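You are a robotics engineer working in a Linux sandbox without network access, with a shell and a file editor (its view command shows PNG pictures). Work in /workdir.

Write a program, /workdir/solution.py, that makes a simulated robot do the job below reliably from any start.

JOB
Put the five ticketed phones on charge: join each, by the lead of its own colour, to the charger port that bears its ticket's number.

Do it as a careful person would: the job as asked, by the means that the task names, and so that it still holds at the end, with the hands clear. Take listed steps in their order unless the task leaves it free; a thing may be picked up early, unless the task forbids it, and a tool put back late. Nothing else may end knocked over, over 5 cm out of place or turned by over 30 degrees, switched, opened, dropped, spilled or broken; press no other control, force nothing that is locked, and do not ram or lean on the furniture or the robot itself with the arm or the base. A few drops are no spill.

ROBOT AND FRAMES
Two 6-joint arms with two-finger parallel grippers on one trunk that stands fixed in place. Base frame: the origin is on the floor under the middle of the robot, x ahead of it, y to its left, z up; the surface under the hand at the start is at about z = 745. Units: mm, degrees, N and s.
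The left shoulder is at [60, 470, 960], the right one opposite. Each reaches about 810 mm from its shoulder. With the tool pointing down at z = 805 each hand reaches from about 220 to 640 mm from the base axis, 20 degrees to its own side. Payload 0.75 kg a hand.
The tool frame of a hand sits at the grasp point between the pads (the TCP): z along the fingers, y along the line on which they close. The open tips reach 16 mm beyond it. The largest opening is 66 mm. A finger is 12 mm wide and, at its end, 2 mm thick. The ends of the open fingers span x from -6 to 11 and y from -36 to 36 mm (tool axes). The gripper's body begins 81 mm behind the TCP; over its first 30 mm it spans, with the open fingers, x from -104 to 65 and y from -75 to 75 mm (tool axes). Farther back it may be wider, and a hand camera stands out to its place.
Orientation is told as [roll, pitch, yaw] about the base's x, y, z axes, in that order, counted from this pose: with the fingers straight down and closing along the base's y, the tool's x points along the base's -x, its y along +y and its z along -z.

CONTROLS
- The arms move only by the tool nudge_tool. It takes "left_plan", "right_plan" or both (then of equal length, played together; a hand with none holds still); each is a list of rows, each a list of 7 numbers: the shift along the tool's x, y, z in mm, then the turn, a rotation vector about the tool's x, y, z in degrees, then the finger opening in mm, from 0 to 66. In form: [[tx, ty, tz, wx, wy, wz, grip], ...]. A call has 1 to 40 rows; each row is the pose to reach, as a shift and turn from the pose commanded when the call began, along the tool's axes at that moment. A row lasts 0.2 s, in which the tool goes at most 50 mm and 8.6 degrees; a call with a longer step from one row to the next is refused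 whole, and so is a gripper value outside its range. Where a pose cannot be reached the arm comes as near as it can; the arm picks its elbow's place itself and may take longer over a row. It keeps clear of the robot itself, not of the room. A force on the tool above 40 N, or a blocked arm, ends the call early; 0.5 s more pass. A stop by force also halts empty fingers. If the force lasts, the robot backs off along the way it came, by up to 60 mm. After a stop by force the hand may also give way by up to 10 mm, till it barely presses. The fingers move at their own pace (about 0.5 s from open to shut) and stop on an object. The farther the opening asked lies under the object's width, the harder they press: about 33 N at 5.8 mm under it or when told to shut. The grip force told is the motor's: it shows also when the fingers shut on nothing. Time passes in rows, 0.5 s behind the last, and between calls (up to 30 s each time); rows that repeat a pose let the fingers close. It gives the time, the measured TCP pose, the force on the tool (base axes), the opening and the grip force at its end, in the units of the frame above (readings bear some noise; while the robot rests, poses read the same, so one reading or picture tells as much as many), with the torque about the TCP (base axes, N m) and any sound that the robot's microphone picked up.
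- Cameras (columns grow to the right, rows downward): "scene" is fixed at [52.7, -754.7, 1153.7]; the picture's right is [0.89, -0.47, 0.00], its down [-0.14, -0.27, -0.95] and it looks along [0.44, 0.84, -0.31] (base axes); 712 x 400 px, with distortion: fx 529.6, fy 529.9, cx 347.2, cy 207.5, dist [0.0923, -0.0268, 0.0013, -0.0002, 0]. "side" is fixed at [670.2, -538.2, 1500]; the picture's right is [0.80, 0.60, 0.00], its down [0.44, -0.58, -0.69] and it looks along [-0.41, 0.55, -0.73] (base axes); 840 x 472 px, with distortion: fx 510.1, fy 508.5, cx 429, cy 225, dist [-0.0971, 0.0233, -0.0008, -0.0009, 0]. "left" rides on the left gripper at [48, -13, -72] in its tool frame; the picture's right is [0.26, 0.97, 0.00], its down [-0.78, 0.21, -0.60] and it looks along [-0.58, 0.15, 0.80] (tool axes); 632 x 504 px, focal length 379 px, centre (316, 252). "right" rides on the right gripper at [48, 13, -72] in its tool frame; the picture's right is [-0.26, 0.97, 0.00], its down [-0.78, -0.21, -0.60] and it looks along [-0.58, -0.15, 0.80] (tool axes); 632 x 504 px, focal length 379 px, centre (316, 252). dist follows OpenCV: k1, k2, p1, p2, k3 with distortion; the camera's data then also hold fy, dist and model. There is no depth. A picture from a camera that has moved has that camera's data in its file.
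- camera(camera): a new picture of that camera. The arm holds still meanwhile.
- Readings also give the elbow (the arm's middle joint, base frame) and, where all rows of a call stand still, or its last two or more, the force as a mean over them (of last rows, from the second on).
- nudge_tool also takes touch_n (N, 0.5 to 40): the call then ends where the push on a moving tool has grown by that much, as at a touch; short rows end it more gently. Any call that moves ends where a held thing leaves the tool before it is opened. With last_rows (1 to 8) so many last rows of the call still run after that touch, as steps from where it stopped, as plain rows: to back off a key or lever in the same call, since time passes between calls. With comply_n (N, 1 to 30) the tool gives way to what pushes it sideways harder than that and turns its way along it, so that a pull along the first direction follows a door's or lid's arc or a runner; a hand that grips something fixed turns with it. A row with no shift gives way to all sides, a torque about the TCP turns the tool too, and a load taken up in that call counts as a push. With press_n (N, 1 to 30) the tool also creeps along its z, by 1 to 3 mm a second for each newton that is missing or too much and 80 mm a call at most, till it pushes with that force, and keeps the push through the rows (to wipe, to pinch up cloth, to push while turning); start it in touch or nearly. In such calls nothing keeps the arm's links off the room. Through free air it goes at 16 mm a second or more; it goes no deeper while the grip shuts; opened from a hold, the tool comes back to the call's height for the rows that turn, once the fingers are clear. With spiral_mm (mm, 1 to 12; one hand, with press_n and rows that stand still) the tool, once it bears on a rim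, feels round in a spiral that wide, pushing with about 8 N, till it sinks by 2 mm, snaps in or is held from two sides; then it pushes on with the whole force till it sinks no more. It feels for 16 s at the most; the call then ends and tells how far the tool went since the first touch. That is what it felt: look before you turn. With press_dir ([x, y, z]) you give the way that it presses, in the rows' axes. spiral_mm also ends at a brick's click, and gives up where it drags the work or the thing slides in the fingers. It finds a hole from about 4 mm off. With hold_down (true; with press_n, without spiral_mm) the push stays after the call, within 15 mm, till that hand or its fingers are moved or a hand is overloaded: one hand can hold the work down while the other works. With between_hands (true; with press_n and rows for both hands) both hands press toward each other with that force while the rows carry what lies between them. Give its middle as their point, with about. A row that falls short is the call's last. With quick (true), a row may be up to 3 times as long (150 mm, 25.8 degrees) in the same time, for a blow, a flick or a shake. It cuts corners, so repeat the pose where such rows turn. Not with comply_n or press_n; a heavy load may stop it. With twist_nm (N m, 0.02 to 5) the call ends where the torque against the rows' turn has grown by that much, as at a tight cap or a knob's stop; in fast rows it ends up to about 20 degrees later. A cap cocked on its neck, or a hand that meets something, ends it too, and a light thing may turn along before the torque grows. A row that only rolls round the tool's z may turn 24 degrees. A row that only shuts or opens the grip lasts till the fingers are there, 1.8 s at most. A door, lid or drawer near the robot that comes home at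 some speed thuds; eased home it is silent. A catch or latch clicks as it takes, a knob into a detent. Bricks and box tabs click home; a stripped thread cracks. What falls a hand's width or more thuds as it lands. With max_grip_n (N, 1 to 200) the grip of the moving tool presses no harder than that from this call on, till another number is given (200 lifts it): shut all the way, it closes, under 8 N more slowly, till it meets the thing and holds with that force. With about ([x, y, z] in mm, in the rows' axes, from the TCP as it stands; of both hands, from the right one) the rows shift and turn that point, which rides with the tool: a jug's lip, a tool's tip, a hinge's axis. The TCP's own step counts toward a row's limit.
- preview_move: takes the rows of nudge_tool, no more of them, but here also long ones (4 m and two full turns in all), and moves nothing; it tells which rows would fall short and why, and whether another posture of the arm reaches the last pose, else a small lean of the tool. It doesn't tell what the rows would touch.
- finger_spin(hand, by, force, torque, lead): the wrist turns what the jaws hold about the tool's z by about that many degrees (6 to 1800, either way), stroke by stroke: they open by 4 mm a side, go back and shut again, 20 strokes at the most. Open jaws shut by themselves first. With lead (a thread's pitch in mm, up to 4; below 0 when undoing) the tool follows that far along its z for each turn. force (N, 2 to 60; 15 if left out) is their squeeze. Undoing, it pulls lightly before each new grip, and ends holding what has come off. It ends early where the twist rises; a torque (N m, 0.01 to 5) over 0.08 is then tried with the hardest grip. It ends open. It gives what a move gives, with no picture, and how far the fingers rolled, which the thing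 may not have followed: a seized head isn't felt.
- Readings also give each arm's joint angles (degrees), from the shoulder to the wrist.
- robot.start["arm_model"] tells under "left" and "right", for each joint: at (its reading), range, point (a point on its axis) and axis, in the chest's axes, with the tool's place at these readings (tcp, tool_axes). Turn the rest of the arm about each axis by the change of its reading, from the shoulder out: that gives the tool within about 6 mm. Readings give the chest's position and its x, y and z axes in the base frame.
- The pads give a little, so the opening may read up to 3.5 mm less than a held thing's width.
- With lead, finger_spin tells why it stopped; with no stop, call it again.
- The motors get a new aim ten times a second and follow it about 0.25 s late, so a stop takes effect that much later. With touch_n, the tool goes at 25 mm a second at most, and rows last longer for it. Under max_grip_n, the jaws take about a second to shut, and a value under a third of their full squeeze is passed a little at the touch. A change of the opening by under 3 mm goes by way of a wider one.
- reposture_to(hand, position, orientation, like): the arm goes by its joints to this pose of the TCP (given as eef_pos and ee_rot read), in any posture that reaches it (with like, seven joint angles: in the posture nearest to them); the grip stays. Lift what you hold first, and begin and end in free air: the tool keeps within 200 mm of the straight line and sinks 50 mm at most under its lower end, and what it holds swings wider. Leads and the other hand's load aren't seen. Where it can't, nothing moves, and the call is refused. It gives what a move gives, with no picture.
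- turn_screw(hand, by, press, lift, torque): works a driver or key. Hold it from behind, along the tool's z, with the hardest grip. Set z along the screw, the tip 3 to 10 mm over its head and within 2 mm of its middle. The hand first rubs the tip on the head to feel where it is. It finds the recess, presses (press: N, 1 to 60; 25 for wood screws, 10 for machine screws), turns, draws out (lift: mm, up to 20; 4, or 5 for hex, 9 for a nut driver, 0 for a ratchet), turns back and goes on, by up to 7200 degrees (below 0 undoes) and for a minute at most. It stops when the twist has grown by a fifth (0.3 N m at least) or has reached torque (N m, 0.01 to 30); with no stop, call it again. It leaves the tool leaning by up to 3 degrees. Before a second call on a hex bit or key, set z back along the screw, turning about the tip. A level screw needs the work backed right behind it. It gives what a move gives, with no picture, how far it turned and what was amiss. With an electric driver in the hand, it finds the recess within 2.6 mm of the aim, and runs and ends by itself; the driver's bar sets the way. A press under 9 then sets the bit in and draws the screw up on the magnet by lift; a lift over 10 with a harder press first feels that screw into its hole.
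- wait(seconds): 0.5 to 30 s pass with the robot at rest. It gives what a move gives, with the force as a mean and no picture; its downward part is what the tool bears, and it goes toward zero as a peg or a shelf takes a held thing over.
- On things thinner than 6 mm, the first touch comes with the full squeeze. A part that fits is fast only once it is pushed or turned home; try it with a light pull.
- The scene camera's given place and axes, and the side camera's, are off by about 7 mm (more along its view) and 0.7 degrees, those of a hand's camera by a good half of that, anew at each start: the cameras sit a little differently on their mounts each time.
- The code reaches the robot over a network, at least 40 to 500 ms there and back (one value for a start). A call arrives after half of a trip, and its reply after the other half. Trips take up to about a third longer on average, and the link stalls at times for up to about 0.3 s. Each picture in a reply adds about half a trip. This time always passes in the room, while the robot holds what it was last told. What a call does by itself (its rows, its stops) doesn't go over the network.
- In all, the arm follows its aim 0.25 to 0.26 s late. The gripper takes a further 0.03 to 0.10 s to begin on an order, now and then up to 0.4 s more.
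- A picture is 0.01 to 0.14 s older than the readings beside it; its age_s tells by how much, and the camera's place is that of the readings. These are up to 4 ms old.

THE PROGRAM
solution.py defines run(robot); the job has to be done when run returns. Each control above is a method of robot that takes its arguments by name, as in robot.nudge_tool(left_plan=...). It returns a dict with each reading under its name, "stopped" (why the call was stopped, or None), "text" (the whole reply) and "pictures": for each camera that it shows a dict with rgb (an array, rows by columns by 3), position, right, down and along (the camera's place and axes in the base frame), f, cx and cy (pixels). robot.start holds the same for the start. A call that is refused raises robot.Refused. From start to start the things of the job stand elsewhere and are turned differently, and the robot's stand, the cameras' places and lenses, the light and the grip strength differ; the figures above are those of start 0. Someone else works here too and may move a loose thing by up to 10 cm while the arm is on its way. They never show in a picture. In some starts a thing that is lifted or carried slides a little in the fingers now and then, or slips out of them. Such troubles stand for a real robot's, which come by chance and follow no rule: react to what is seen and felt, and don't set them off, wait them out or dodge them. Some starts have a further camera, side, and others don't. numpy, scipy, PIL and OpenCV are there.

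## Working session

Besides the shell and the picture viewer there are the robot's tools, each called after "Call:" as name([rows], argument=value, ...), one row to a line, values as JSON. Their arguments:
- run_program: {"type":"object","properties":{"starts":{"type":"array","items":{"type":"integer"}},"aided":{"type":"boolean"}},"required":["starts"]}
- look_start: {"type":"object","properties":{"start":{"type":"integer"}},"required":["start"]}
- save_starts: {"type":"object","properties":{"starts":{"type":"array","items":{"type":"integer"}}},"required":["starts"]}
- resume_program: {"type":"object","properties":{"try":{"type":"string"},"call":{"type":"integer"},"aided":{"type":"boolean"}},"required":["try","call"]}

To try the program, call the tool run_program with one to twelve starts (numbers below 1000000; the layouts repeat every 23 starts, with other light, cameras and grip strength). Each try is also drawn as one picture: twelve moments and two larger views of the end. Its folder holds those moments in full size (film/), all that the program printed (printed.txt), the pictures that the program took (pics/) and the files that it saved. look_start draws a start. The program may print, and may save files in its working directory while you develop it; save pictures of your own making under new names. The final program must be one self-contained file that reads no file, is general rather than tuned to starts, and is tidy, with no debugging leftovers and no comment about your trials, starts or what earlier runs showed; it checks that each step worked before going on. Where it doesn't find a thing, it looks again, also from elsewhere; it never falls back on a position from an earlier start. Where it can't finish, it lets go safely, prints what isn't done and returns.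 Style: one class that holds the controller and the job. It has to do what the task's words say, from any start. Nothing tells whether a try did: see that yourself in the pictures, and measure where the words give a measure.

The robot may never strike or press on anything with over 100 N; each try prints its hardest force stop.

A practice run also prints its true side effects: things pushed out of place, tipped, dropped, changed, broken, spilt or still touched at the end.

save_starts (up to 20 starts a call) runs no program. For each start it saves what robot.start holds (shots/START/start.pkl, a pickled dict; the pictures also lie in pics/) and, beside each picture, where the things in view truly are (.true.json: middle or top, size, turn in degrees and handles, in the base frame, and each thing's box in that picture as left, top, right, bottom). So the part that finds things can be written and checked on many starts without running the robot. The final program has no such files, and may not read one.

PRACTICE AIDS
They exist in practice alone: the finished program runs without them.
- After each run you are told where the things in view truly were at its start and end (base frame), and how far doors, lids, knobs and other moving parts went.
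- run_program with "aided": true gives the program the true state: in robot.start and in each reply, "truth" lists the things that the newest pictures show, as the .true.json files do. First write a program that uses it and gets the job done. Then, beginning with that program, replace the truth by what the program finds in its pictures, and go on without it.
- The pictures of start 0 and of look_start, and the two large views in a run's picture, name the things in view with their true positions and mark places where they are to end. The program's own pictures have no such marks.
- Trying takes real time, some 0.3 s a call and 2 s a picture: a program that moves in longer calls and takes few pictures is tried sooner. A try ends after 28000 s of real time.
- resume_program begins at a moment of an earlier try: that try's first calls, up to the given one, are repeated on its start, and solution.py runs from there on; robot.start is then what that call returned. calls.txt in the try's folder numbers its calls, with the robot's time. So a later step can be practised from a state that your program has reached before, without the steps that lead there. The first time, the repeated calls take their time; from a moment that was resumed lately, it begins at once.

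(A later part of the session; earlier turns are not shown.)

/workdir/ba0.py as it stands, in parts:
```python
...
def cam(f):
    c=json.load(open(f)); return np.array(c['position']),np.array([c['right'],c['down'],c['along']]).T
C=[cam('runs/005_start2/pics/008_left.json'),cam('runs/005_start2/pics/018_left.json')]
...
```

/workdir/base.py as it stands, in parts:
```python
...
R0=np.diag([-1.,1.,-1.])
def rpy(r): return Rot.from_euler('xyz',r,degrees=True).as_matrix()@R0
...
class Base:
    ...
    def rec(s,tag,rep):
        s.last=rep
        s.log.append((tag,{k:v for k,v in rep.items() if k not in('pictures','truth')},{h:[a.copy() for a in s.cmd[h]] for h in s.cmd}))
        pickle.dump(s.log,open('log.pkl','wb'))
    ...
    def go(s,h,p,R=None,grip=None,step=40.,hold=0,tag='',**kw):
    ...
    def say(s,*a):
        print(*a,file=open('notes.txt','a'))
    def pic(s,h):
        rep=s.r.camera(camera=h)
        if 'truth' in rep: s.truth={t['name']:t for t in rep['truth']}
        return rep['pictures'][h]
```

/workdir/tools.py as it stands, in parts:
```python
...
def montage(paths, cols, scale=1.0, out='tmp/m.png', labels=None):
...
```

View /workdir/tmp/m3.png

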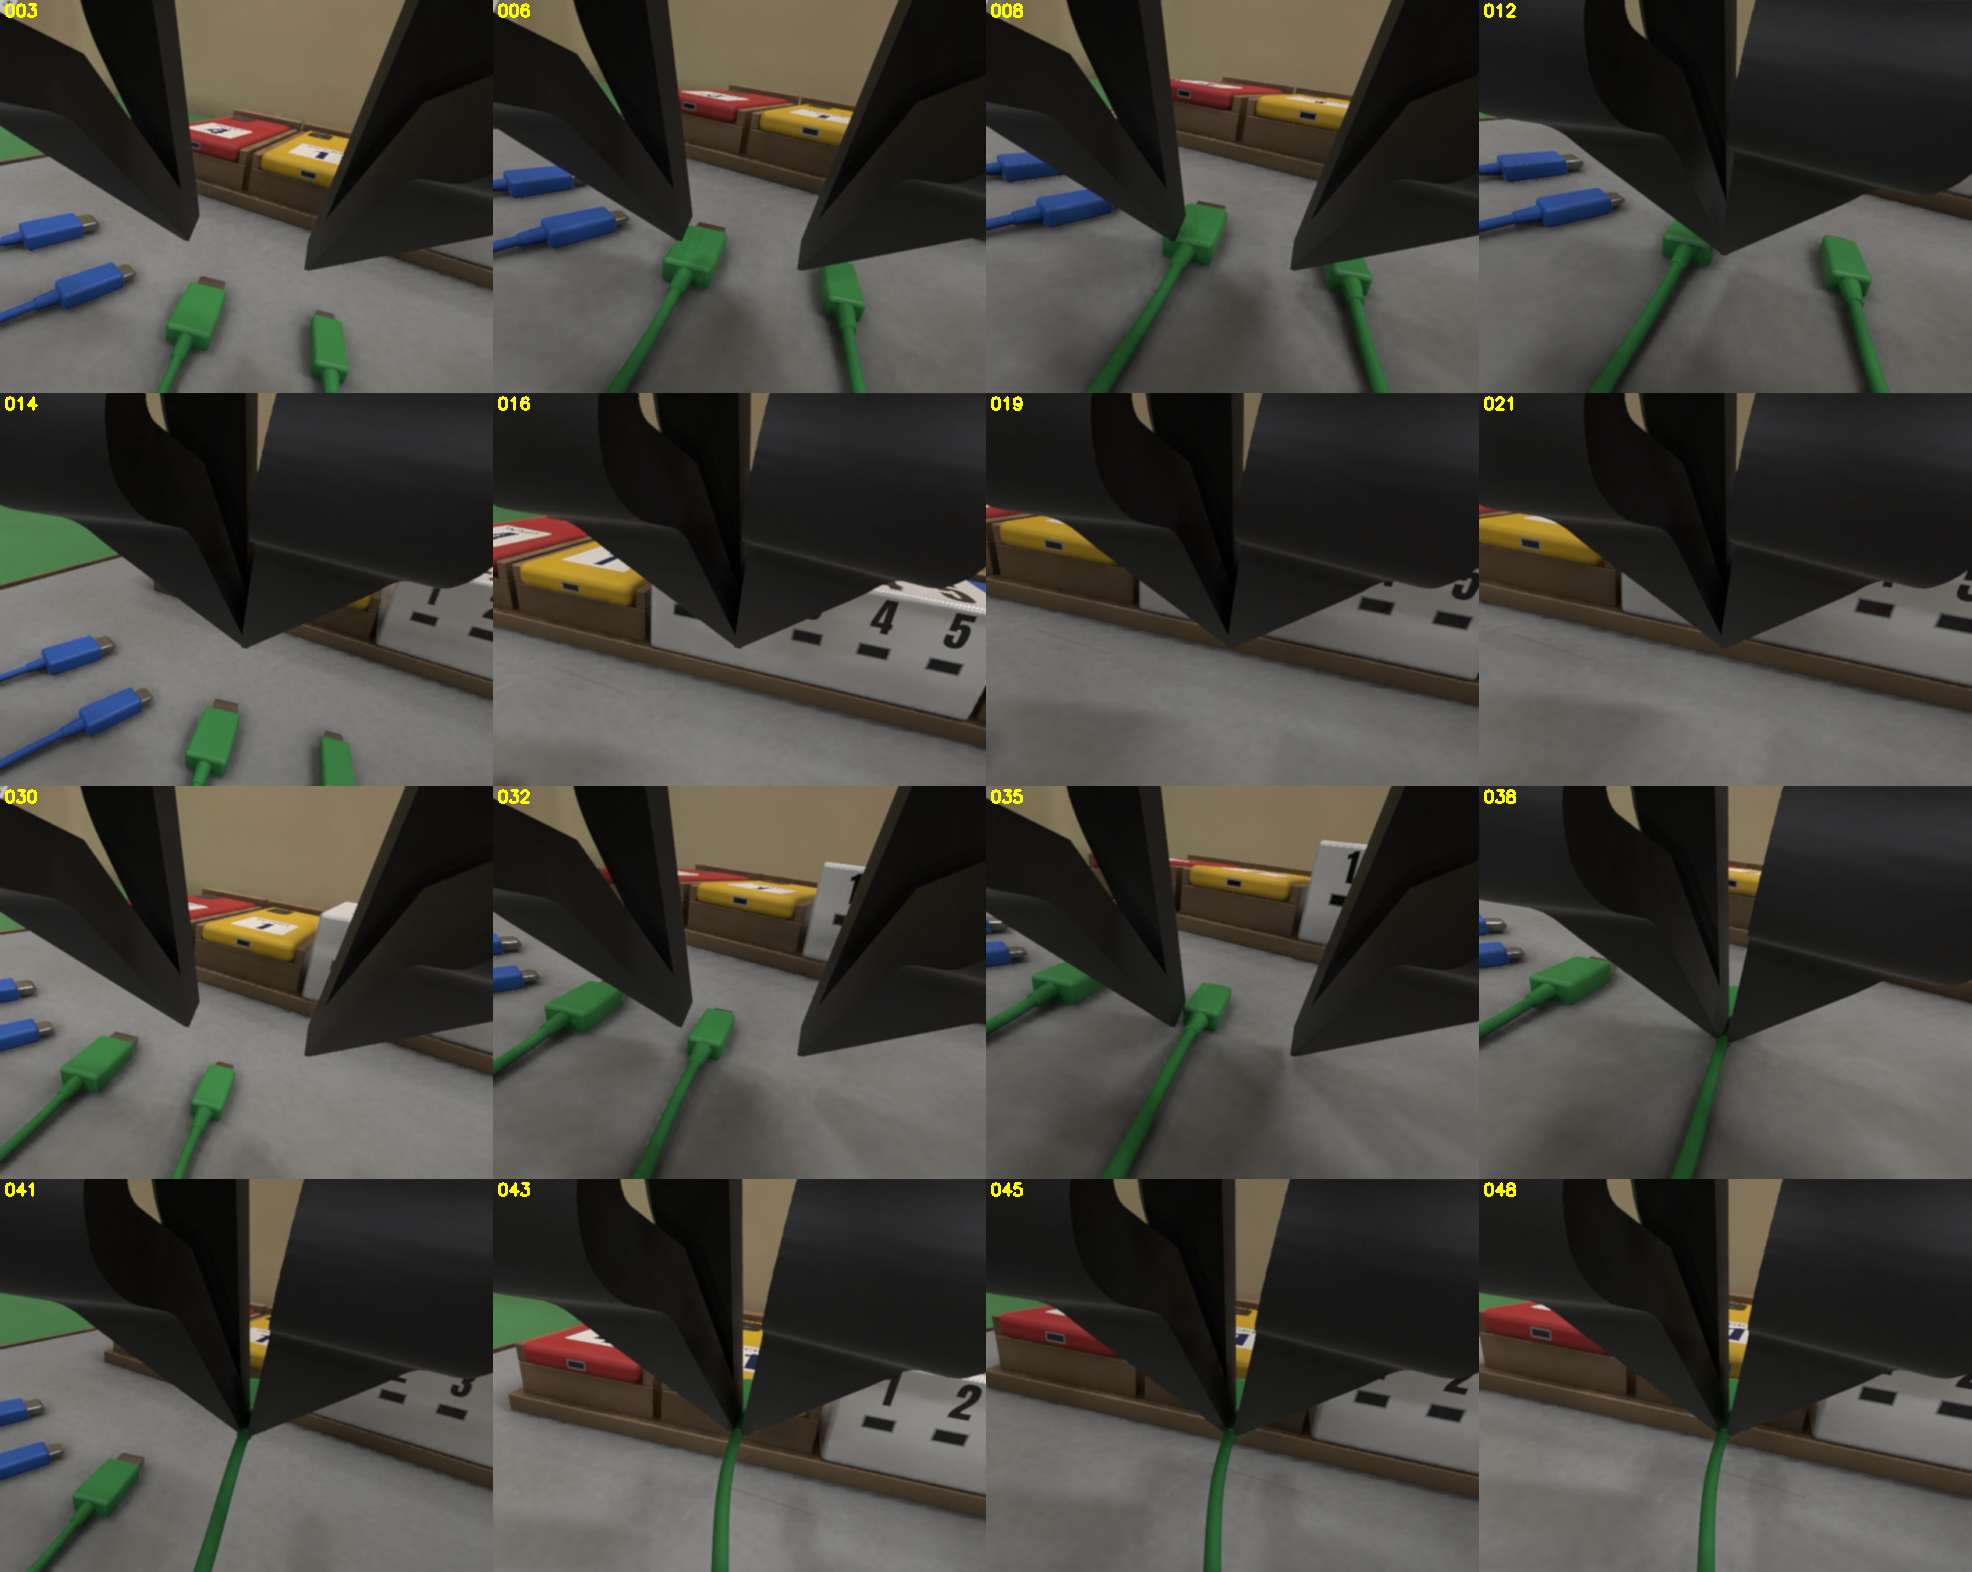

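```bash
cd /workdir; python3 -c "
import pickle
L=pickle.load(open('runs/006_start2/log.pkl','rb'))
print([l[1]['stopped'] for l in L if l[1]['stopped']][0])"
cat > vis.py <<'EOF'
import numpy as np, cv2, json
from scipy.spatial.transform import Rotation as Rot
from types import SimpleNamespace as NS
HUES=dict(red=0.5,yellow=44,green=129.5,blue=222,purple=267.5)
F=379.;CX=316.;CY=252.
def load(path,white=None):
    c=json.load(open(path[:-4]+'.json')); c['rgb']=cv2.imread(path)[:,:,::-1]
    return view(c,white)
def view(c,white=None):
    rgb=cv2.GaussianBlur(np.asarray(c['rgb'],np.float32),(0,0),0.7)
    mx=rgb.max(2);mn=rgb.min(2)
    if white is None:
        m=(mx>70)&(mx-mn<0.22*mx)&(mx<240); white=np.median(rgb[m],0)
    rgb=rgb/white.astype(np.float32)
    hsv=cv2.cvtColor(rgb/3,cv2.COLOR_RGB2HSV)
    R=np.array([c['right'],c['down'],c['along']],float).T; u,_,vt=np.linalg.svd(R)
    v=NS(rgb=rgb,hue=hsv[...,0],sat=hsv[...,1],val=hsv[...,2]*3,low=rgb.min(2),R=u@vt,p=np.array(c['position'],float),white=white,raw=c['rgb'])
    v.col={}
    for k,h in HUES.items():
        d=np.abs((v.hue-h+180)%360-180)
        v.col[k]=(d<(6 if k=='yellow' else 12))&(v.sat>(0.5 if k=='yellow' else 0.3))&(v.val>0.3)
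    v.paint=np.any(list(v.col.values()),0)
    v.wood=(np.abs(v.hue-30)<8)&(v.sat>0.25)&(v.sat<0.62)&(v.val>0.25)&~v.paint
    v.grey=(v.sat<0.15)&(v.val>0.55)
    dark=((v.val<0.5)&(v.val-v.low<0.09)).astype(np.uint8)
    v.dark=dark>0
    v.finger=cv2.dilate(cv2.morphologyEx(dark,cv2.MORPH_OPEN,np.ones((25,25),np.uint8)),np.ones((5,5),np.uint8))>0
    return v
def proj(R,p,P):
    q=(P-p)@R; z=np.maximum(q[...,2:],1e-3)
    return q[...,:2]/z*F+[CX,CY]
def samp(im,uv):
    s=uv.shape[:-1]; uv=uv.reshape(-1,1,2).astype(np.float32)
    out=[cv2.remap(im,uv[i:i+30000],None,cv2.INTER_LINEAR,borderMode=cv2.BORDER_REPLICATE) for i in range(0,len(uv),30000)]
    return np.concatenate(out).reshape(s+im.shape[2:])
G0=dict(pitch=31.,pz=39.,cx=1.5,pw=6.5,ph=2.7,cw=83.,cz0=11.,cz1=68.,cback=110.,t0=18.,t1=63.,tw=21.5,sz=40.,sw=4.5,sh=1.7,sx=0.,bx=-1.,bz=11.,cws=83.,cz1b=68.)
SLOTS=[-310,-220,-130,130,220]
def edges(g,n=None):
    E=[]
    def seg(a,b,out,face,ch,name,k):
        a=np.array(a,float);b=np.array(b,float)
        for t in (np.arange(k)+0.5)/k: E.append((a+(b-a)*t,(b-a)/np.linalg.norm(b-a),out,face,ch,name))
    def rect(c,u,v,face,sign,ch,name,ku,kv,trim=0.75):
        c,u,v=map(np.array,(c,u,v));un=u/np.linalg.norm(u);vn=v/np.linalg.norm(v)
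        for s in (-1,1):
            seg(c+s*v-u*trim,c+s*v+u*trim,s*sign*vn,face,ch,name,ku); seg(c+s*u-v*trim*0.8,c+s*u+v*trim*0.8,s*sign*un,face,ch,name,kv)
    for k in range(-2,3): rect([g.cx,k*g.pitch,g.pz],[0,g.pw,0],[0,0,g.ph],[-1,0,0],1,0,'port',4,2)
    for y in SLOTS:
        rect([(g.t0+g.t1)/2,y,47],[0,g.tw,0],[(g.t1-g.t0)/2,0,0],[0,0,1],-1,0,'ticket',6,6,0.9)
        rect([g.sx,y,g.sz],[0,g.sw,0],[0,0,g.sh],[-1,0,0],1,1,'socket',3,2)
    seg([g.cx,-76,g.cz0],[g.cx,76,g.cz0],[0,0,1],[-1,0,0],0,'cbottom',20)
    for s in (-1,1):
        seg([g.cx,s*g.cw,15],[g.cx,s*g.cw,45],[0,-s,0],[-1,0,0],0,'cside',6)
        seg([10,s*g.cws,g.cz1],[100,s*g.cws,g.cz1],[0,-s,0],[0,0,1],0,'ctopside',8)
    seg([g.cback,-76,g.cz1],[g.cback,76,g.cz1],[-1,0,0],[0,0,1],0,'cback',12)
    seg([g.bx,-350,0],[g.bx,260,0],[0,0,1],[-1,0,0],2,'board',60)
    return NS(P=np.array([e[0] for e in E]),T=np.array([e[1] for e in E]),O=np.array([e[2] for e in E],float),N=np.array([e[3] for e in E],float),ch=np.array([e[4] for e in E]),name=np.array([e[5] for e in E]))
def areas(g):
    A=[]
    for y in SLOTS:
        for x in (8,75,95): 
            for dy in (-25,0,25): A.append((x,y+dy,47,0))
        for x in (22,40,58):
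            A+= [(x,y-29,47,0),(x,y+29,47,0),(x,y-17,47,1),(x,y+17,47,1)]
        for dy in (-25,-12,12,25): A+=[(0,y+dy,40,0),(0,y+dy,27,2),(0,y+dy,15,2)]
    for y in np.linspace(-77,77,11): A+=[(1,y,18,1),(1,y,29,1),(100,y,68,1),(45,y,68,1)]
    for k in range(-2,3): A+=[(1,k*g.pitch+d,g.pz,3) for d in (-4,0,4)]+[(1,k*g.pitch+d,g.pz,1) for d in (-11,11)]
    for y in np.linspace(-340,250,40): A+=[(-1,y,5,2),(-7,y,0,1)]
    A=np.array(A,float); return A[:,:3],A[:,3].astype(int)
def hidden(p,P,g):
    lo=np.array([g.cx+1,-g.cw+2,0]);hi=np.array([g.cback-2,g.cw-2,g.cz1-1]); d=P-p; d[np.abs(d)<1e-6]=1e-6
    a=(lo-p)/d;b=(hi-p)/d; t0=np.minimum(a,b).max(1);t1=np.maximum(a,b).min(1)
    return (t0<t1)&(t0<0.999)
def coarse(v,R,p,g,span=7,step=0.7):
    P,c=areas(g); k=~hidden(p,P,g)&((P[:,2]<46)|(P[:,2]<p[2]-8)); P=P[k];c=c[k]
    maps=np.stack([v.paint,v.grey,v.wood,v.dark]).astype(np.float32)*2-1; maps[:,v.finger]=0
    maps=np.array([cv2.GaussianBlur(m,(0,0),1.5) for m in maps]); maps[:,[0,-1]]=0; maps[:,:,[0,-1]]=0
    best=(-1e9,)
    a=np.arange(-span,span+1e-6,step)
    W=np.array([(x,y,z) for x in a for y in a for z in np.arange(-6,6.1,2)])
    Rs=R@Rot.from_rotvec(W,degrees=True).as_matrix()
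    q=np.einsum('nj,kji->kni',P-p,Rs); uv=q[...,:2]/np.maximum(q[...,2:],1)*F+[CX,CY]
    s=maps[c,np.clip(uv[...,1]+.5,0,503).astype(int),np.clip(uv[...,0]+.5,0,631).astype(int)].sum(1)
    return Rs[s.argmax()],p
def find(v,R,p,E,g,reach):
    uv=proj(R,p,E.P); t=proj(R,p,E.P+E.T)-uv; t/=np.linalg.norm(t,axis=1,keepdims=True)+1e-9
    n=np.c_[-t[:,1],t[:,0]]; o=((proj(R,p,E.P+E.O)-uv)*n).sum(1); n*=np.sign(o)[:,None]
    d=p-E.P; d/=np.linalg.norm(d,axis=1,keepdims=True)
    ok=((d*E.N).sum(1)>0.15)&~hidden(p,E.P,g)&(uv>4).all(1)&(uv<[627,499]).all(1)&((E.P-p)@R[:,2]>20)
    s=np.arange(-reach-1.5,reach+1.6,0.5); pts=uv[:,None]+s[None,:,None]*n[:,None]
    prof=samp(np.dstack([v.low,v.val,v.sat*2*(v.val>0.15)]).astype(np.float32),pts)[np.arange(len(uv)),:,E.ch]
    gr=prof[:,4:]-prof[:,:-4]; s=s[2:-2]
    k=(gr[:,1:-1]*(1-0.4*(s[1:-1]/reach)**2)).argmax(1)+1; i=np.arange(len(uv)); a,b,c=gr[i,k-1],gr[i,k],gr[i,k+1]
    ok&=(b>0.12)&(b>=a-0.01)&(b>=c-0.01)
    off=s[k]+0.5*np.clip(0.5*(a-c)/np.minimum(a-2*b+c,-1e-6),-1,1)
    hit=uv+off[:,None]*n
    ok&=samp(v.finger.astype(np.float32),hit[:,None]+np.array([-3,0,3])[None,:,None]*n[:,None]).max(1)<0.1
    return np.flatnonzero(ok),hit[ok],n[ok]
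def step(R,p,P,hit,n,scale,R0,p0,sig=(0.06,12.)):
    for _ in range(4):
        q=(P-p)@R; r=((proj(R,p,P)-hit)*n).sum(1)
        dq=np.c_[n*F/q[:,2:],-(n*q[:,:2]).sum(1)*F/q[:,2]**2]
        J=np.c_[np.cross(dq,q),-dq@R.T]
        w=1/(1+(r/scale)**2)**2/max(scale,0.7)**2
        S=np.diag([sig[0]**-2]*3+[sig[1]**-2]*3); e=np.r_[Rot.from_matrix(R0.T@R).as_rotvec(),p-p0]
        H=J.T@(J*w[:,None])+S
        x=-np.linalg.solve(H,J.T@(w*r)+S@e)
        R=R@Rot.from_rotvec(x[:3]).as_matrix(); p=p+x[3:]
    return R,p,r,H
def fit(v,R,p,g,E=None,reaches=(10,7,4,3,2)):
    E=E or edges(g); R0,p0=R,p
    for reach in reaches:
        i,hit,n=find(v,R,p,E,g,reach)
        if len(i)<6: return NS(R=R,p=p,i=i,hit=hit,n=n,r=np.zeros(0),H=np.eye(6))
        R,p,r,H=step(R,p,E.P[i],hit,n,reach*0.6,R0,p0)
    return NS(R=R,p=p,i=i,hit=hit,n=n,r=r,H=H)
def draw(v,f,g,s=1):
    im=cv2.resize(np.ascontiguousarray(v.raw[:,:,::-1]),None,fx=s,fy=s,interpolation=cv2.INTER_CUBIC); E=edges(g)
    uv=proj(f.R,f.p,E.P)
    for k,u in enumerate(uv):
        if np.abs(u).max()<2000: cv2.circle(im,tuple(int(round(x)) for x in (u+.5)*s-.5),1,(0,255,0) if k in f.i and abs(f.r[list(f.i).index(k)])<1 else (0,0,255),-1)
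    return im
EOF
cat > fit0.py <<'EOF'
from vis import *; from tools import *; import glob,pickle
g=NS(**G0); out=[];ims=[]
for run,y0 in (('005_start2',55),('005_start4',5)):
    for h in ('left','right'):
        fs=sorted(glob.glob(f'runs/{run}/pics/*_{h}.png')); white=load(fs[0]).white
        for f in fs[:19]:
            v=load(f,white); o=np.array([525,y0,745.])
            R,p=coarse(v,v.R,v.p-o,g); r=fit(v,R,p,g); r=fit(v,r.R,r.p,g,reaches=(5,3,2))
            w=Rot.from_matrix(r.R@v.R.T).as_rotvec(degrees=True)
            print(f[5:-4],len(r.i),(np.abs(r.r)<1).sum(),w.round(1),(r.p+o-v.p).round(1))
            out.append((f,white,o,r)); ims.append(draw(v,r,g)[::-1,::-1])
pickle.dump(out,open('tmp/fit0.pkl','wb'))
montage(ims[:12],4,0.78,'tmp/m3.png')
EOF
time python3 fit0.py
```

```text
stopped in row 5 (left hand): the force on the tool changed by as much as was asked; the commanded pose now lies on the row's line, as far along as the tool got
005_start2/pics/000_left 148 142 [ 0.1 -0.4 -2. ] [14.2  4.3  7.3]
005_start2/pics/003_left 102 99 [ 0.1 -0.3 -2.9] [12.   8.2  4. ]
005_start2/pics/006_left 150 148 [-0.4  0.  -3.6] [8.6 6.1 9.5]
005_start2/pics/008_left 184 175 [ 0.4 -0.  -3.2] [ 8.8 -3.6  9.3]
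005_start2/pics/010_left 108 105 [ 0.7 -0.2 -4.4] [2.3 0.  4.8]
005_start2/pics/013_left 60 60 [ 1.6  0.  -4.1] [ 1.2 -6.9  2.6]
005_start2/pics/015_left 79 71 [ 1.3 -0.3 -4.4] [-0.9 -5.7  1. ]
005_start2/pics/018_left 80 76 [ 1.4 -1.  -3.9] [-2.  -7.1 -0.4]
005_start2/pics/020_left 70 57 [ 1.2 -1.2 -3.7] [-1.3 -7.1 -0.5]
005_start2/pics/022_left 72 59 [ 0.7  0.5 -3.9] [ 1.9 -6.6  4.6]
005_start2/pics/025_left 91 79 [ 0.1 -0.5 -4.7] [-2.2 -3.2  5.7]
005_start2/pics/027_left 130 109 [ 0.4 -1.7 -3.7] [ 1.3 -5.8  1.5]
005_start2/pics/029_left 104 89 [ 1.1 -1.  -3.9] [-3.7 -7.6  0.6]
005_start2/pics/032_left 109 104 [ 0.5 -0.5 -3.4] [2.8 0.6 2.1]
005_start2/pics/034_left 67 66 [ 1.3 -0.4 -3.3] [ 3.1 -0.5 -3.3]
005_start2/pics/036_left 82 74 [ 1.1  1.6 -2.7] [ -2.5 -16.3   8.1]
005_start2/pics/039_left 86 73 [ 0.6 -0.6 -6.4] [ 0.9 -1.9 -1.9]
005_start2/pics/041_left 85 79 [ 0.7 -1.2 -3.6] [-5.7 -7.8  1.4]
005_start2/pics/044_left 177 163 [ 1.   0.3 -3.6] [ 6.9 -4.4  6.4]
005_start2/pics/000_right 124 123 [-1.1  1.1 -2.8] [19.7  1.8 12.3]
005_start2/pics/057_right 85 85 [-1.6  1.3 -2.5] [18.2  2.2 11.1]
005_start2/pics/059_right 134 128 [-0.3  0.9 -2.3] [13.5  0.7  9.6]
005_start2/pics/061_right 173 164 [ 1.1  0.5 -1.3] [ 5.4  1.7 11.4]
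005_start2/pics/064_right 87 82 [ 0.5  0.3 -0.9] [ 5.8 -0.9  9.7]
005_start2/pics/066_right 49 49 [ 0.8  0.6 -0.6] [3.1 3.2 9.4]
005_start2/pics/068_right 62 57 [ 1.   0.2 -0.3] [2.4 1.8 6.2]
005_start2/pics/071_right 62 61 [ 0.6 -0.1 -1.1] [1.7 5.2 5.4]
005_start2/pics/073_right 81 72 [ 0.7 -0.3 -1.1] [0.7 4.3 5.6]
005_start2/pics/075_right 79 68 [ 1.2 -0.6 -0.8] [-0.8  4.   5.6]
005_start2/pics/078_right 78 67 [ 2.3 -2.2  0.3] [-2.9  0.3  2. ]
005_start2/pics/080_right 106 99 [ 1.  -0.7 -1. ] [0.9 4.4 6.4]
005_start2/pics/082_right 91 85 [ 1.1 -0.6 -0.2] [ 0.2 -0.   4.9]
005_start2/pics/085_right 93 88 [-0.7  0.4 -1.8] [7.9 0.  4.6]
005_start2/pics/087_right 75 71 [-1.5  0.7 -2. ] [7.7 1.3 2.3]
005_start2/pics/089_right 87 84 [ 1.5 -0.  -0.9] [-2.7  8.8  7.6]
005_start2/pics/092_right 105 103 [ 0.6  1.  -0.8] [-1.1  7.5  6.6]
005_start2/pics/094_right 99 98 [ 1.  -1.6 -0.9] [-3.6  2.6  6.3]
005_start2/pics/097_right 118 104 [ 0.   1.5 -1.9] [12.1  7.5 10.2]
005_start4/pics/000_left 134 128 [-2.3  6.5  0. ] [22.3 16.  19.6]
005_start4/pics/003_left 81 78 [-1.3  6.3  1.2] [22.7  2.4 16.7]
005_start4/pics/006_left 121 114 [-1.4  6.3  1.1] [20.6  8.1 15.7]
005_start4/pics/008_left 142 130 [-0.5  6.4  1.7] [19.1  6.6 16.7]
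005_start4/pics/010_left 51 51 [0.6 5.2 3.8] [15.1 -0.9 10.7]
005_start4/pics/013_left 21 21 [0.1 0.4 4.1] [ 7.3  4.6 -3.5]
005_start4/pics/015_left 48 47 [0.  3.7 3.9] [11.6  6.2  8.7]
005_start4/pics/018_left 66 62 [-0.6  4.   3. ] [11.5  8.5  7.9]
005_start4/pics/020_left 81 73 [-0.3  4.   3. ] [11.9  7.8  8. ]
005_start4/pics/022_left 51 45 [ 2.4 -1.   7.1] [-0.1 -5.7 -1.4]
005_start4/pics/025_left 90 82 [-0.1  3.7  3.1] [12.7  8.4  7.2]
005_start4/pics/027_left 104 88 [-0.   4.4  2.9] [11.5  4.6  9.9]
005_start4/pics/029_left 92 88 [-0.5  3.9  2.5] [11.5 11.4  8.7]
005_start4/pics/032_left 100 87 [-1.8  5.8  1.2] [16.2  8.  12.4]
005_start4/pics/034_left 53 53 [-1.   5.5  2.1] [16.1  1.8  8.4]
005_start4/pics/037_left 75 71 [0. 2. 4.] [11.2  8.2 10.7]
005_start4/pics/039_left 73 72 [0.4 1.7 4. ] [11.   6.1  7.8]
005_start4/pics/042_left 95 88 [-0.3  4.2  2.4] [7.3 9.3 9.8]
005_start4/pics/044_left 107 94 [0.1 6.2 3.3] [20.9  4.8 12.3]
005_start4/pics/000_right 138 135 [ 0.8 -1.1  3.5] [14.6 -0.5 14.9]
005_start4/pics/057_right 123 122 [-0.4 -0.9  4. ] [12.1  3.3 12.8]
005_start4/pics/059_right 134 132 [ 1.1 -0.9  5.3] [ 5.6 -3.9 15.8]
005_start4/pics/062_right 179 145 [-0.1 -1.   5.2] [ 1.5  4.5 15.3]
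005_start4/pics/064_right 94 90 [-0.5 -1.1  6. ] [-3.1  3.8 12.7]
005_start4/pics/066_right 83 78 [-0.5 -0.4  7.1] [-6.2  2.9 12.1]
005_start4/pics/069_right 68 65 [-0.7 -0.6  6.6] [-8.5  6.2 10.8]
005_start4/pics/071_right 74 69 [-1.  -1.1  6.2] [-8.5  6.9  9.5]
005_start4/pics/073_right 95 84 [-0.7 -1.   6.1] [-9.   6.9 10.5]
005_start4/pics/076_right 72 60 [-1.4 -1.5  5.3] [-8.6  9.9  7.6]
005_start4/pics/078_right 88 65 [-0.8 -1.5  6.3] [-10.1   5.9   8.8]
005_start4/pics/080_right 124 93 [-0.7 -1.7  5.7] [-7.3  7.6  9.4]
005_start4/pics/083_right 109 94 [-0.7 -1.5  6.6] [-10.9   4.8   9. ]
005_start4/pics/085_right 89 80 [ 0.3 -1.5  5. ] [0.7 1.2 9.6]
005_start4/pics/087_right 64 60 [-0.9 -1.3  4.6] [2.7 3.7 5.7]
005_start4/pics/090_right 63 54 [-1.2 -0.2  7.2] [-14.    4.9   6.5]
005_start4/pics/092_right 101 88 [-0.2 -0.4  7.3] [-10.    4.4   8.2]
005_start4/pics/095_right 108 98 [-0.3 -1.5  7.1] [-15.8   3.4  10. ]
005_start4/pics/097_right 160 143 [-1.4  0.3  5.3] [ 2.5  9.  14.3]
real	0m43.748s
user	0m40.790s
sys	0m2.514s
```

```bash
cd /workdir; cat > ba1.py <<'EOF'
from vis import *; import pickle
from scipy.optimize import least_squares
D=pickle.load(open('tmp/fit0.pkl','rb')); V=[load(f,w) for f,w,o,r in D]; fits=[r for *_,r in D]
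G=dict(G0); K=[k for k in G if k not in('cz1b',)]
for it in range(4):
    g=NS(**G); E=edges(g); fits=[fit(v,f.R,f.p,g,E,(5,3,2)) for v,f in zip(V,fits)]
    dP=np.array([edges(NS(**{**G,k:G[k]+1})).P-E.P for k in K])
    A=np.eye(len(K))*0.05; b=np.zeros(len(K))
    for k,val in (('sx',0),('sz',40)): j=K.index(k);A[j,j]+=1e4;b[j]+=1e4*(G[k]-val)
    for f in fits:
        if len(f.i)<55: continue
        q=(E.P[f.i]-f.p)@f.R; n=f.n; r=((proj(f.R,f.p,E.P[f.i])-f.hit)*n).sum(1)
        dq=np.c_[n*F/q[:,2:],-(n*q[:,:2]).sum(1)*F/q[:,2]**2]; J=np.c_[np.cross(dq,q),-dq@f.R.T]
        Jg=np.einsum('nj,knj->nk',dq@f.R.T,dP[:,f.i]); w=1/(1+(r/1.0)**2)**2
        H=np.linalg.inv(J.T@(J*w[:,None])+1e-6*np.eye(6)); B=J.T@(Jg*w[:,None])
        A+=Jg.T@(Jg*w[:,None])-B.T@H@B; b+=Jg.T@(w*r)-B.T@H@(J.T@(w*r))
    x=-np.linalg.solve(A,b)
    for k,d in zip(K,x): G[k]=round(float(G[k]+d),2)
    print(G)
print(dict(zip(K,np.sqrt(np.diag(np.linalg.inv(A))).round(2).tolist())))
for nm in set(E.name):
    r=np.concatenate([f.r[E.name[f.i]==nm] for f in fits if len(f.r)]); print(nm,len(r),np.median(r).round(2),(1.48*np.median(np.abs(r))).round(2),(np.abs(r)>1).mean().round(2))
pickle.dump((G,[(f,w,o,r) for (f,w,o,_),r in zip(D,fits)]),open('tmp/fit1.pkl','wb'))
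EOF
time python3 ba1.py
```

```text
{'pitch': 31.05, 'pz': 39.33, 'cx': 1.07, 'pw': 6.6, 'ph': 2.92, 'cw': 82.99, 'cz0': 12.68, 'cz1': 68.42, 'cback': 109.8, 't0': 18.01, 't1': 63.68, 'tw': 21.31, 'sz': 40.0, 'sw': 4.64, 'sh': 1.67, 'sx': -0.0, 'bx': 0.27, 'bz': 11.0, 'cws': 82.84, 'cz1b': 68.0}
{'pitch': 31.06, 'pz': 39.52, 'cx': 0.88, 'pw': 6.66, 'ph': 2.97, 'cw': 82.88, 'cz0': 13.16, 'cz1': 68.59, 'cback': 109.44, 't0': 18.06, 't1': 64.07, 'tw': 21.24, 'sz': 40.0, 'sw': 4.66, 'sh': 1.65, 'sx': -0.0, 'bx': 0.79, 'bz': 11.0, 'cws': 82.7, 'cz1b': 68.0}
{'pitch': 31.06, 'pz': 39.6, 'cx': 0.76, 'pw': 6.71, 'ph': 2.96, 'cw': 82.79, 'cz0': 13.4, 'cz1': 68.68, 'cback': 109.56, 't0': 18.07, 't1': 64.38, 'tw': 21.22, 'sz': 40.0, 'sw': 4.66, 'sh': 1.64, 'sx': -0.0, 'bx': 1.09, 'bz': 11.0, 'cws': 82.65, 'cz1b': 68.0}
{'pitch': 31.04, 'pz': 39.69, 'cx': 0.63, 'pw': 6.73, 'ph': 2.96, 'cw': 82.7, 'cz0': 13.56, 'cz1': 68.79, 'cback': 109.69, 't0': 18.08, 't1': 64.56, 'tw': 21.22, 'sz': 40.0, 'sw': 4.66, 'sh': 1.64, 'sx': -0.0, 'bx': 1.22, 'bz': 11.0, 'cws': 82.6, 'cz1b': 68.0}
{'pitch': 0.03, 'pz': 0.08, 'cx': 0.12, 'pw': 0.03, 'ph': 0.02, 'cw': 0.07, 'cz0': 0.09, 'cz1': 0.11, 'cback': 0.32, 't0': 0.07, 't1': 0.13, 'tw': 0.02, 'sz': 0.01, 'sw': 0.03, 'sh': 0.03, 'sx': 0.01, 'bx': 0.08, 'bz': 4.47, 'cws': 0.06}
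cback 233 0.0 0.16 0.0
ticket 2637 0.01 0.17 0.0
cbottom 614 -0.04 0.23 0.0
ctopside 323 -0.03 0.29 0.03
port 1416 -0.01 0.26 0.0
board 1822 -0.04 0.21 0.0
cside 212 -0.21 0.71 0.15
socket 1004 0.03 0.34 0.01
real	0m25.641s
user	0m19.525s
sys	0m6.250s
```

```bash
cd /workdir; sed -i 's/for it in range(4):/for it in range(14):/; s/^    print(G)/    if it%4==1: print(G)/' ba1.py; python3 ba1.py | head -4
cat > kin.py <<'EOF'
import numpy as np
from scipy.spatial.transform import Rotation as Rot
J6=[0,1,3,4,5,6]
def fk(model,q,chest=np.array([0,0,960.])):
    R=np.eye(3);t=np.zeros(3);ax=[];pt=[]
    for j,a in zip(J6,q):
        u=np.array(model['axis'][j]);u=u/np.linalg.norm(u);c=np.array(model['point'][j])
        ax.append(R@u);pt.append(R@c+t+chest)
        Q=Rot.from_rotvec(u*(a-model['at'][j]),degrees=True).as_matrix()
        t=R@(c-Q@c)+t;R=R@Q
    return R@np.array(model['tcp'])+t+chest,R@np.array(model['tool_axes']).T,np.array(ax),np.array(pt)
EOF
cat > err0.py <<'EOF'
from vis import *; from kin import *; import pickle; from base import rpy
G,D=pickle.load(open('tmp/fit1.pkl','rb'))
np.set_printoptions(suppress=True,linewidth=170,precision=2)
for run,st in (('005_start2',2),('005_start4',4)):
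    L=[l[1] for l in pickle.load(open(f'runs/{run}/log.pkl','rb')) if l[0]=='pic']; S=pickle.load(open(f'shots/{st}/start.pkl','rb'))
    for h,LL in (('left',L[:18]),('right',L[22:40])):
        DD=[d for d in D if run in d[0] and h in d[0]]; LL=[{**S,'cam':S['pictures'][h]}]+LL
        rows=[];ys=[];Ws=[];M=S['arm_model'][h];fe=[];qs=[]
        for (f,w,o,r),l in zip(DD,LL):
            if len(r.i)<60: continue
            c=l['cam']; Rc=np.array([c['right'],c['down'],c['along']]).T; pc=np.array(c['position'])
            q=np.array(l[h+'_joint angles'])[J6]; p,R,ax,pt=fk(M,q); fe.append(p-l[h+'_eef_pos']);qs.append(q)
            e=np.r_[Rot.from_matrix(r.R@Rc.T).as_rotvec(),r.p+o-pc]
            Jq=np.vstack([ax.T,np.cross(ax,pc-pt).T])*np.pi/180
            Jm=np.zeros((6,6));Jm[:3,:3]=Rc*np.pi/180;Jm[3:,3:]=R
            ms=[(0.5*(pt[1]+pt[2]),0.8,1),(0.5*(pt[2]+pt[4]),0.8,2),(pt[5],0.9,5)]
            tau=np.array([sum(m*9.8e-3*np.cross(cm-pt[j],[0,0,-1])@ax[j] for cm,m,k in ms if k>=j) for j in range(6)])
            T=np.zeros((6,6));T[:3,:3]=r.R.T;T[3:,3:]=np.eye(3)
            cov=np.linalg.inv(T.T@r.H@T)*0.5+np.diag([np.radians(.15)**2]*3+[0.7**2]*3)
            rows.append(np.c_[Jq,Jm,Jq*tau]);ys.append(e);Ws.append(np.linalg.cholesky(np.linalg.inv(cov)).T)
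        for name,sig in (('off+mount',[3]*6+[.4]*3+[4]*3+[1e-4]*6),('+sag',[3]*6+[.4]*3+[4]*3+[1]*6)):
            A=np.vstack([W@r for W,r in zip(Ws,rows)]+[np.diag(1/np.array(sig))]);y=np.r_[np.concatenate([W@e for W,e in zip(Ws,ys)]),np.zeros(18)]
            x=np.linalg.lstsq(A,y,rcond=None)[0]; res=np.array([e-r@x for r,e in zip(rows,ys)]);res[:,:3]*=57.3
            print(run,h,name,x,'\n     rms',res.std(0))
        if h=='left' and st==2: print(np.c_[res,qs]); 
        print('fk err',np.abs(fe).max(0))
EOF
python3 err0.py
```

```text
{'pitch': 31.06, 'pz': 39.52, 'cx': 0.88, 'pw': 6.66, 'ph': 2.97, 'cw': 82.88, 'cz0': 13.16, 'cz1': 68.59, 'cback': 109.44, 't0': 18.06, 't1': 64.07, 'tw': 21.24, 'sz': 40.0, 'sw': 4.66, 'sh': 1.65, 'sx': -0.0, 'bx': 0.79, 'bz': 11.0, 'cws': 82.7, 'cz1b': 68.0}
{'pitch': 31.03, 'pz': 39.76, 'cx': 0.53, 'pw': 6.74, 'ph': 2.95, 'cw': 82.57, 'cz0': 13.67, 'cz1': 68.83, 'cback': 109.83, 't0': 18.07, 't1': 64.65, 'tw': 21.22, 'sz': 40.0, 'sw': 4.65, 'sh': 1.64, 'sx': -0.0, 'bx': 1.28, 'bz': 11.0, 'cws': 82.57, 'cz1b': 68.0}
{'pitch': 31.02, 'pz': 39.83, 'cx': 0.41, 'pw': 6.74, 'ph': 2.95, 'cw': 82.35, 'cz0': 13.78, 'cz1': 68.85, 'cback': 109.95, 't0': 18.07, 't1': 64.73, 'tw': 21.22, 'sz': 40.0, 'sw': 4.66, 'sh': 1.64, 'sx': -0.0, 'bx': 1.33, 'bz': 11.0, 'cws': 82.55, 'cz1b': 68.0}
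{'pitch': 31.0, 'pz': 39.87, 'cx': 0.33, 'pw': 6.74, 'ph': 2.94, 'cw': 82.06, 'cz0': 13.85, 'cz1': 68.82, 'cback': 110.08, 't0': 18.06, 't1': 64.76, 'tw': 21.22, 'sz': 40.0, 'sw': 4.66, 'sh': 1.64, 'sx': -0.0, 'bx': 1.35, 'bz': 11.0, 'cws': 82.54, 'cz1b': 68.0}
005_start2 left off+mount [ 1.42 -0.18  0.18 -2.95 -1.54 -0.52  0.12  0.35  0.26 -2.4   1.69  5.71 -0.   -0.   -0.    0.    0.    0.  ] 
     rms [0.25 0.26 0.25 0.98 1.59 1.61]
005_start2 left +sag [ 1.49 -0.27  0.56 -2.98 -1.44 -0.49  0.06  0.26  0.19 -3.01  1.71  6.19  0.    0.01 -0.1   0.33  0.72  0.  ] 
     rms [0.24 0.26 0.26 0.96 1.62 1.59]
[[ -0.44   0.51  -0.11   2.58   2.79   3.45  50.6    9.9   78.9    0.    92.6   50.4 ]
 [ -0.36   0.29  -0.13   0.68   2.4    1.44  42.1    9.8   89.4    0.3   81.2   42.2 ]
 [ -0.24   0.15  -0.12   0.91   1.55   0.85  50.3   25.2   76.3   -7.6   72.8   52.  ]
 [ -0.28   0.09  -0.09   1.26   0.89   1.15  58.8   32.2   73.2  -19.9   58.4   52.1 ]
 [  0.06  -0.01  -0.08  -0.14  -0.14  -0.42  44.1   19.   103.2  -21.2   48.5   66.7 ]
 [  0.22  -0.11   0.05  -0.16  -0.6   -0.96  34.2   14.   121.7  -40.7   25.    68.7 ]
 [  0.19  -0.05   0.04  -0.18  -0.19  -0.83  38.9   25.6  108.8  -41.5   27.9   73.1 ]
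 [  0.52  -0.02   0.49   0.19  -1.76  -1.23  44.7   36.4   90.5  -35.9   36.8   71.2 ]
 [ -0.25  -0.17  -0.38  -0.28   1.09  -0.64  50.6   40.4   83.   -34.9   42.5   73.6 ]
 [  0.21   0.12   0.33   0.38  -1.03   0.19  56.4   46.2   74.1  -40.9   46.9   81.7 ]
 [  0.11   0.13   0.15  -0.12  -0.45   0.79  61.    50.1   66.1  -45.1   52.1   85.8 ]
 [ -0.17   0.32  -0.02   1.07  -0.06   1.56  59.1   42.2   73.7  -33.8   52.4   59.6 ]
 [  0.19   0.18   0.14   0.45  -0.83   0.11  52.5   36.3   88.9  -38.    42.2   95.4 ]
 [ -0.14   0.03  -0.03   0.02   0.9   -0.56  44.    34.3   74.1   -3.3   68.1   45.1 ]
 [  0.13  -0.47   0.09  -1.79   0.42  -2.36  32.9   35.7   76.6    0.5   67.1   32.8 ]
 [  0.2    0.75   0.79  -0.12  -4.46   4.43  58.9   28.1  114.4  -70.5   35.5  118.5 ]
 [  0.04  -0.05   0.39  -1.46  -2.14   0.83  35.7   18.3  130.1  -67.1    5.6   76.6 ]
 [  0.17   0.46   0.01  -0.92  -0.9    2.    61.5   47.5   71.   -33.7   64.1  102.1 ]
 [ -0.03   0.06  -0.03   0.71   0.68   0.06  51.4   26.    90.7  -31.    48.8   69.1 ]]
fk err [0.45 0.63 0.52]
005_start2 right off+mount [ 0.75  0.24 -0.26 -2.09 -0.31  3.46 -0.13 -0.11  0.01 -3.57 -2.43  0.6  -0.    0.    0.   -0.   -0.    0.  ] 
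     rms [0.11 0.25 0.16 0.76 0.65 1.09]
005_start2 right +sag [ 0.81 -0.2   0.   -2.08 -0.37  3.54 -0.09 -0.18 -0.04 -3.86 -2.63  1.16  0.    0.04 -0.05 -0.21  0.05  0.  ] 
     rms [0.12 0.25 0.16 0.74 0.64 0.97]
fk err [0.57 0.51 0.77]
005_start4 left off+mount [-1.42  0.12 -0.6   3.04  1.52 -0.84  0.74  0.06  0.05 -7.88  1.73  0.35 -0.   -0.   -0.    0.   -0.    0.  ] 
     rms [0.12 0.12 0.13 0.49 1.17 0.97]
005_start4 left +sag [-1.5   0.61 -0.81  2.94  1.67 -0.96  0.7  -0.09 -0.04 -7.45  1.26 -0.12  0.   -0.05  0.03  0.65 -0.14  0.  ] 
     rms [0.13 0.12 0.11 0.47 1.12 0.98]
fk err [0.38 0.74 0.55]
005_start4 right off+mount [ 1.33 -0.4   0.78 -2.64 -2.34 -2.34 -0.33  0.25  0.11 -1.98  1.37 -4.4   0.    0.   -0.   -0.    0.    0.  ] 
     rms [0.14 0.22 0.14 0.67 0.74 1.01]
005_start4 right +sag [ 1.47 -1.13  1.45 -2.65 -2.35 -2.2  -0.29  0.19  0.07 -2.78  1.   -3.16  0.    0.07 -0.15 -0.14  0.37  0.  ] 
     rms [0.13 0.22 0.14 0.6  0.77 0.87]
fk err [0.39 0.6  0.76]
```

```bash
cd /workdir; cat >> kin.py <<'EOF'
def ik(model,p,R,q):
    q=np.array(q,float)
    for _ in range(30):
        p1,R1,ax,pt=fk(model,q); e=np.r_[Rot.from_matrix(R@R1.T).as_rotvec()*200,p-p1]
        J=np.vstack([ax.T*200,np.cross(ax,p1-pt).T])*np.pi/180
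        d=np.linalg.solve(J.T@J+1e-3*np.eye(6),J.T@e); q+=d*min(1,15/(np.abs(d).max()+1e-9))
        if np.abs(d).max()<1e-3: break
    return q
EOF
cat > fr0.py <<'EOF'
from kin import *; import pickle; from base import rpy
np.set_printoptions(suppress=True,linewidth=190,precision=2)
for run,st,h in (('005_start2',2,'left'),('005_start4',4,'right')):
    L=[l for l in pickle.load(open(f'runs/{run}/log.pkl','rb')) if l[0]!='pic']; S=pickle.load(open(f'shots/{st}/start.pkl','rb'))
    M=S['arm_model'][h]; qp=np.array(S[h+'_joint angles'])[J6]
    for _,l,c in (L[1:20] if h=='left' else L[24:43]):
        q=np.array(l[h+'_joint angles'])[J6]; qc=ik(M,*c[h],q)
        print((qc-qp).round(0),' err',q-qc); qp=qc
EOF
python3 fr0.py
```

```text
[ -9.  -1.  11.   0. -12.  -8.]  err [ 0.12  0.49 -0.24  0.26  0.1   0.27]
[  8.  17. -15.  -8.  -8.  10.]  err [-0.16 -0.82  1.42  0.41 -0.1  -0.36]
[  8.   6.  -2. -12. -15.  -0.]  err [-0.08 -0.21  0.09  0.35  0.78 -0.12]
[-15. -14.  30.  -1.  -9.  15.]  err [ 0.19  0.56 -0.14  0.49  0.24 -0.3 ]
[-10.  -5.  19. -20. -24.   3.]  err [ 0.06  0.34 -0.25  1.33  0.25 -1.  ]
[  5.  12. -13.  -0.   3.   4.]  err [ 0.03 -0.35  0.15  0.82  0.16 -0.65]
[  6.  11. -18.   6.   9.  -2.]  err [-0.28 -0.49  0.24  0.57  0.37 -0.39]
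[ 6.  4. -7.  1.  6.  3.]  err [-0.18 -0.23  0.07  0.34  0.4  -0.73]
[ 6.  5. -9. -6.  4.  8.]  err [-0.02  0.15 -0.22  0.2   0.34 -0.21]
[ 4.  4. -8. -4.  5.  4.]  err [ 0.1  -0.2   0.15  0.5   0.35 -0.47]
[ -2.  -9.   8.  12.   1. -27.]  err [ 0.29  1.28 -0.49  0.24  0.01 -0.06]
[ -6.  -6.  15.  -4. -10.  36.]  err [ 0.1   1.12 -0.56  0.48  0.22 -0.39]
[ -8.  -1. -16.  35.  26. -51.]  err [ 0.02 -0.25  0.33  0.4  -0.06 -0.11]
[-11.   1.   4.   4.  -1. -13.]  err [ 0.17 -0.11 -0.9   0.47  0.36  0.13]
[ 26.  -7.  38. -71. -31.  87.]  err [-0.19 -0.46 -0.8   0.72 -0.09 -0.78]
[-24. -11.  15.   6. -30. -45.]  err [ 0.23  0.61 -0.29 -1.61 -0.13  2.16]
[ 26.  30. -59.  32.  58.  28.]  err [-0.14 -0.31  0.05  0.06  0.35 -0.45]
[-10. -23.  21.   2. -16. -33.]  err [ 0.08  1.17 -1.04  0.52  0.6  -0.36]
[ 0.  0.  0. -0. -0.  0.]  err [ 0.08  1.07 -0.74  0.52  0.2  -0.36]
[ -8.   3.  11.  -0. -15.  -8.]  err [-0.28 -0.72  0.77  0.37  0.12 -0.42]
[  8.  17. -15.  -8.  -8.  10.]  err [-0.16 -0.14  0.34  0.21  0.21 -0.26]
[  8.   6.  -2. -12. -15.  -0.]  err [-0.27 -0.13  0.31  0.35  0.48 -0.11]
[-15. -14.  30.  -1.  -9.  15.]  err [ 0.19  0.85 -0.04 -0.01 -0.34  0.01]
[-10.  -5.  19. -20. -24.   3.]  err [ 0.67  0.53 -0.45  1.15  0.58 -0.91]
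[  5.  12. -13.  -0.   3.   4.]  err [ 0.14 -0.86  0.85  0.24  0.18 -0.26]
[  6.  11. -18.   6.   9.  -2.]  err [ 0.22 -0.5   0.25  0.18  0.49  0.31]
[ 6.  4. -7.  1.  6.  3.]  err [ 0.03 -0.24  0.17  0.04  0.41 -0.52]
[ 6.  5. -9. -6.  4.  8.]  err [-0.01 -0.26  0.09  0.6   0.26 -0.91]
[ 4.  4. -8. -4.  5.  4.]  err [-0.09 -0.12  0.26  0.2   0.26 -0.77]
[ -2.  -9.   8.  12.   1. -27.]  err [ 0.19  1.77 -1.08  0.14  0.22  0.14]
[ -6.  -6.  15.  -4. -10.  36.]  err [ 0.01  1.22 -0.66  0.58  0.24 -0.79]
[ -8.  -1. -16.  35.  26. -51.]  err [ 0.32 -0.17  0.34 -0.1   0.05  0.6 ]
[-11.   1.   4.   4.  -1. -13.]  err [ 0.17 -0.12 -0.49  0.17 -0.03  0.23]
[ 26.  -7.  38. -71. -31.  87.]  err [-0.37 -0.46 -0.4  -0.15 -0.07 -0.19]
[-24. -11.  15.   6. -30. -45.]  err [ 0.24  0.7  -0.3  -1.23 -0.21  1.89]
[ 26.  30. -59.  32.  58.  28.]  err [-0.23 -0.01 -0.15  0.07  0.47 -0.55]
[-10. -23.  21.   2. -16. -33.]  err [-0.02  1.16 -0.74  0.13  0.42  0.24]
[-0.  0. -0.  0.  0. -0.]  err [-0.02  1.06 -0.54  0.03  0.02  0.24]
```

```bash
cd /workdir; cat base.py > solution.py; cat >> solution.py <<'EOF'
import time
def run(robot):
    b=Base(robot); h='left'
    b.go('right',[330,-330,1020],rpy([0,0,0]))
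    R=rpy([0,-30,0]); p=np.array([450,90,830.])
    b.go(h,p,R,grip=17,hold=2)
    t0=time.time()
    for ax,seq in ((0,[2]*10+[-2]*10),(2,[2]*10+[-2]*10),(1,[2]*6+[-2]*6)):
        for d in seq:
            p[ax]+=d; b.go(h,p.copy(),tag='s%d'%ax)
    b.say('real',time.time()-t0)
    for k in range(4):
        rep=robot.wait(seconds=0.5); b.rec('wait',rep); b.say(rep['left_eef_pos'],rep['left_ee_rot'],rep['left_joint angles'])
    for k in range(3):
        c=b.pic(h); b.say(c['position'],c['along'])
EOF
```

```text
(no output)
```

Call:
run_program(starts=[2], aided=true)

```text
start 2: the program ran to its end; ended at 60 s after 61 calls; force stops 0; side effects: none; picture: runs/007_start2/film.png
truly, at the start (base frame, mm): red lead middle [301.0, -35.0, 749.0]; large red plug middle [400.0, 25.0, 749.0], turned -77.0 degrees; small red plug middle [440.0, -19.0, 749.0], turned -80.0 degrees; yellow lead middle [359.0, -283.0, 747.0]; large yellow plug middle [483.0, -245.0, 749.0], turned -85.0 degrees; small yellow plug middle [488.0, -297.0, 749.0], turned -85.0 degrees; blue lead middle [299.0, 313.0, 747.0]; large blue plug middle [427.0, 292.0, 749.0], turned -111.0 degrees; small blue plug middle [408.0, 243.0, 749.0], turned -111.0 degrees; green lead middle [302.0, 144.0, 747.0]; large green plug middle [419.0, 198.0, 749.0], turned -77.0 degrees; small green plug middle [430.0, 148.0, 749.0], turned -77.0 degrees; purple lead middle [314.0, -67.0, 747.0]; large purple plug middle [443.0, -75.0, 749.0], turned -101.0 degrees; small purple plug middle [429.0, -125.0, 749.0], turned -107.0 degrees; blue phone middle [600.0, -75.0, 785.0], turned -90.0 degrees
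truly, at the end (base frame, mm): red lead middle [301.0, -35.0, 749.0]; large red plug middle [400.0, 25.0, 749.0], turned -77.0 degrees; small red plug middle [440.0, -19.0, 749.0], turned -80.0 degrees; yellow lead middle [359.0, -283.0, 747.0]; large yellow plug middle [483.0, -245.0, 749.0], turned -85.0 degrees; small yellow plug middle [488.0, -297.0, 749.0], turned -85.0 degrees; blue lead middle [299.0, 313.0, 747.0]; large blue plug middle [427.0, 292.0, 749.0], turned -111.0 degrees; small blue plug middle [408.0, 243.0, 749.0], turned -111.0 degrees; green lead middle [302.0, 144.0, 747.0]; large green plug middle [419.0, 198.0, 749.0], turned -77.0 degrees; small green plug middle [430.0, 148.0, 749.0], turned -77.0 degrees; purple lead middle [314.0, -67.0, 747.0]; large purple plug middle [443.0, -75.0, 749.0], turned -101.0 degrees; small purple plug middle [429.0, -125.0, 749.0], turned -107.0 degrees; yellow phone middle [600.0, 185.0, 785.0], turned -90.0 degrees
```

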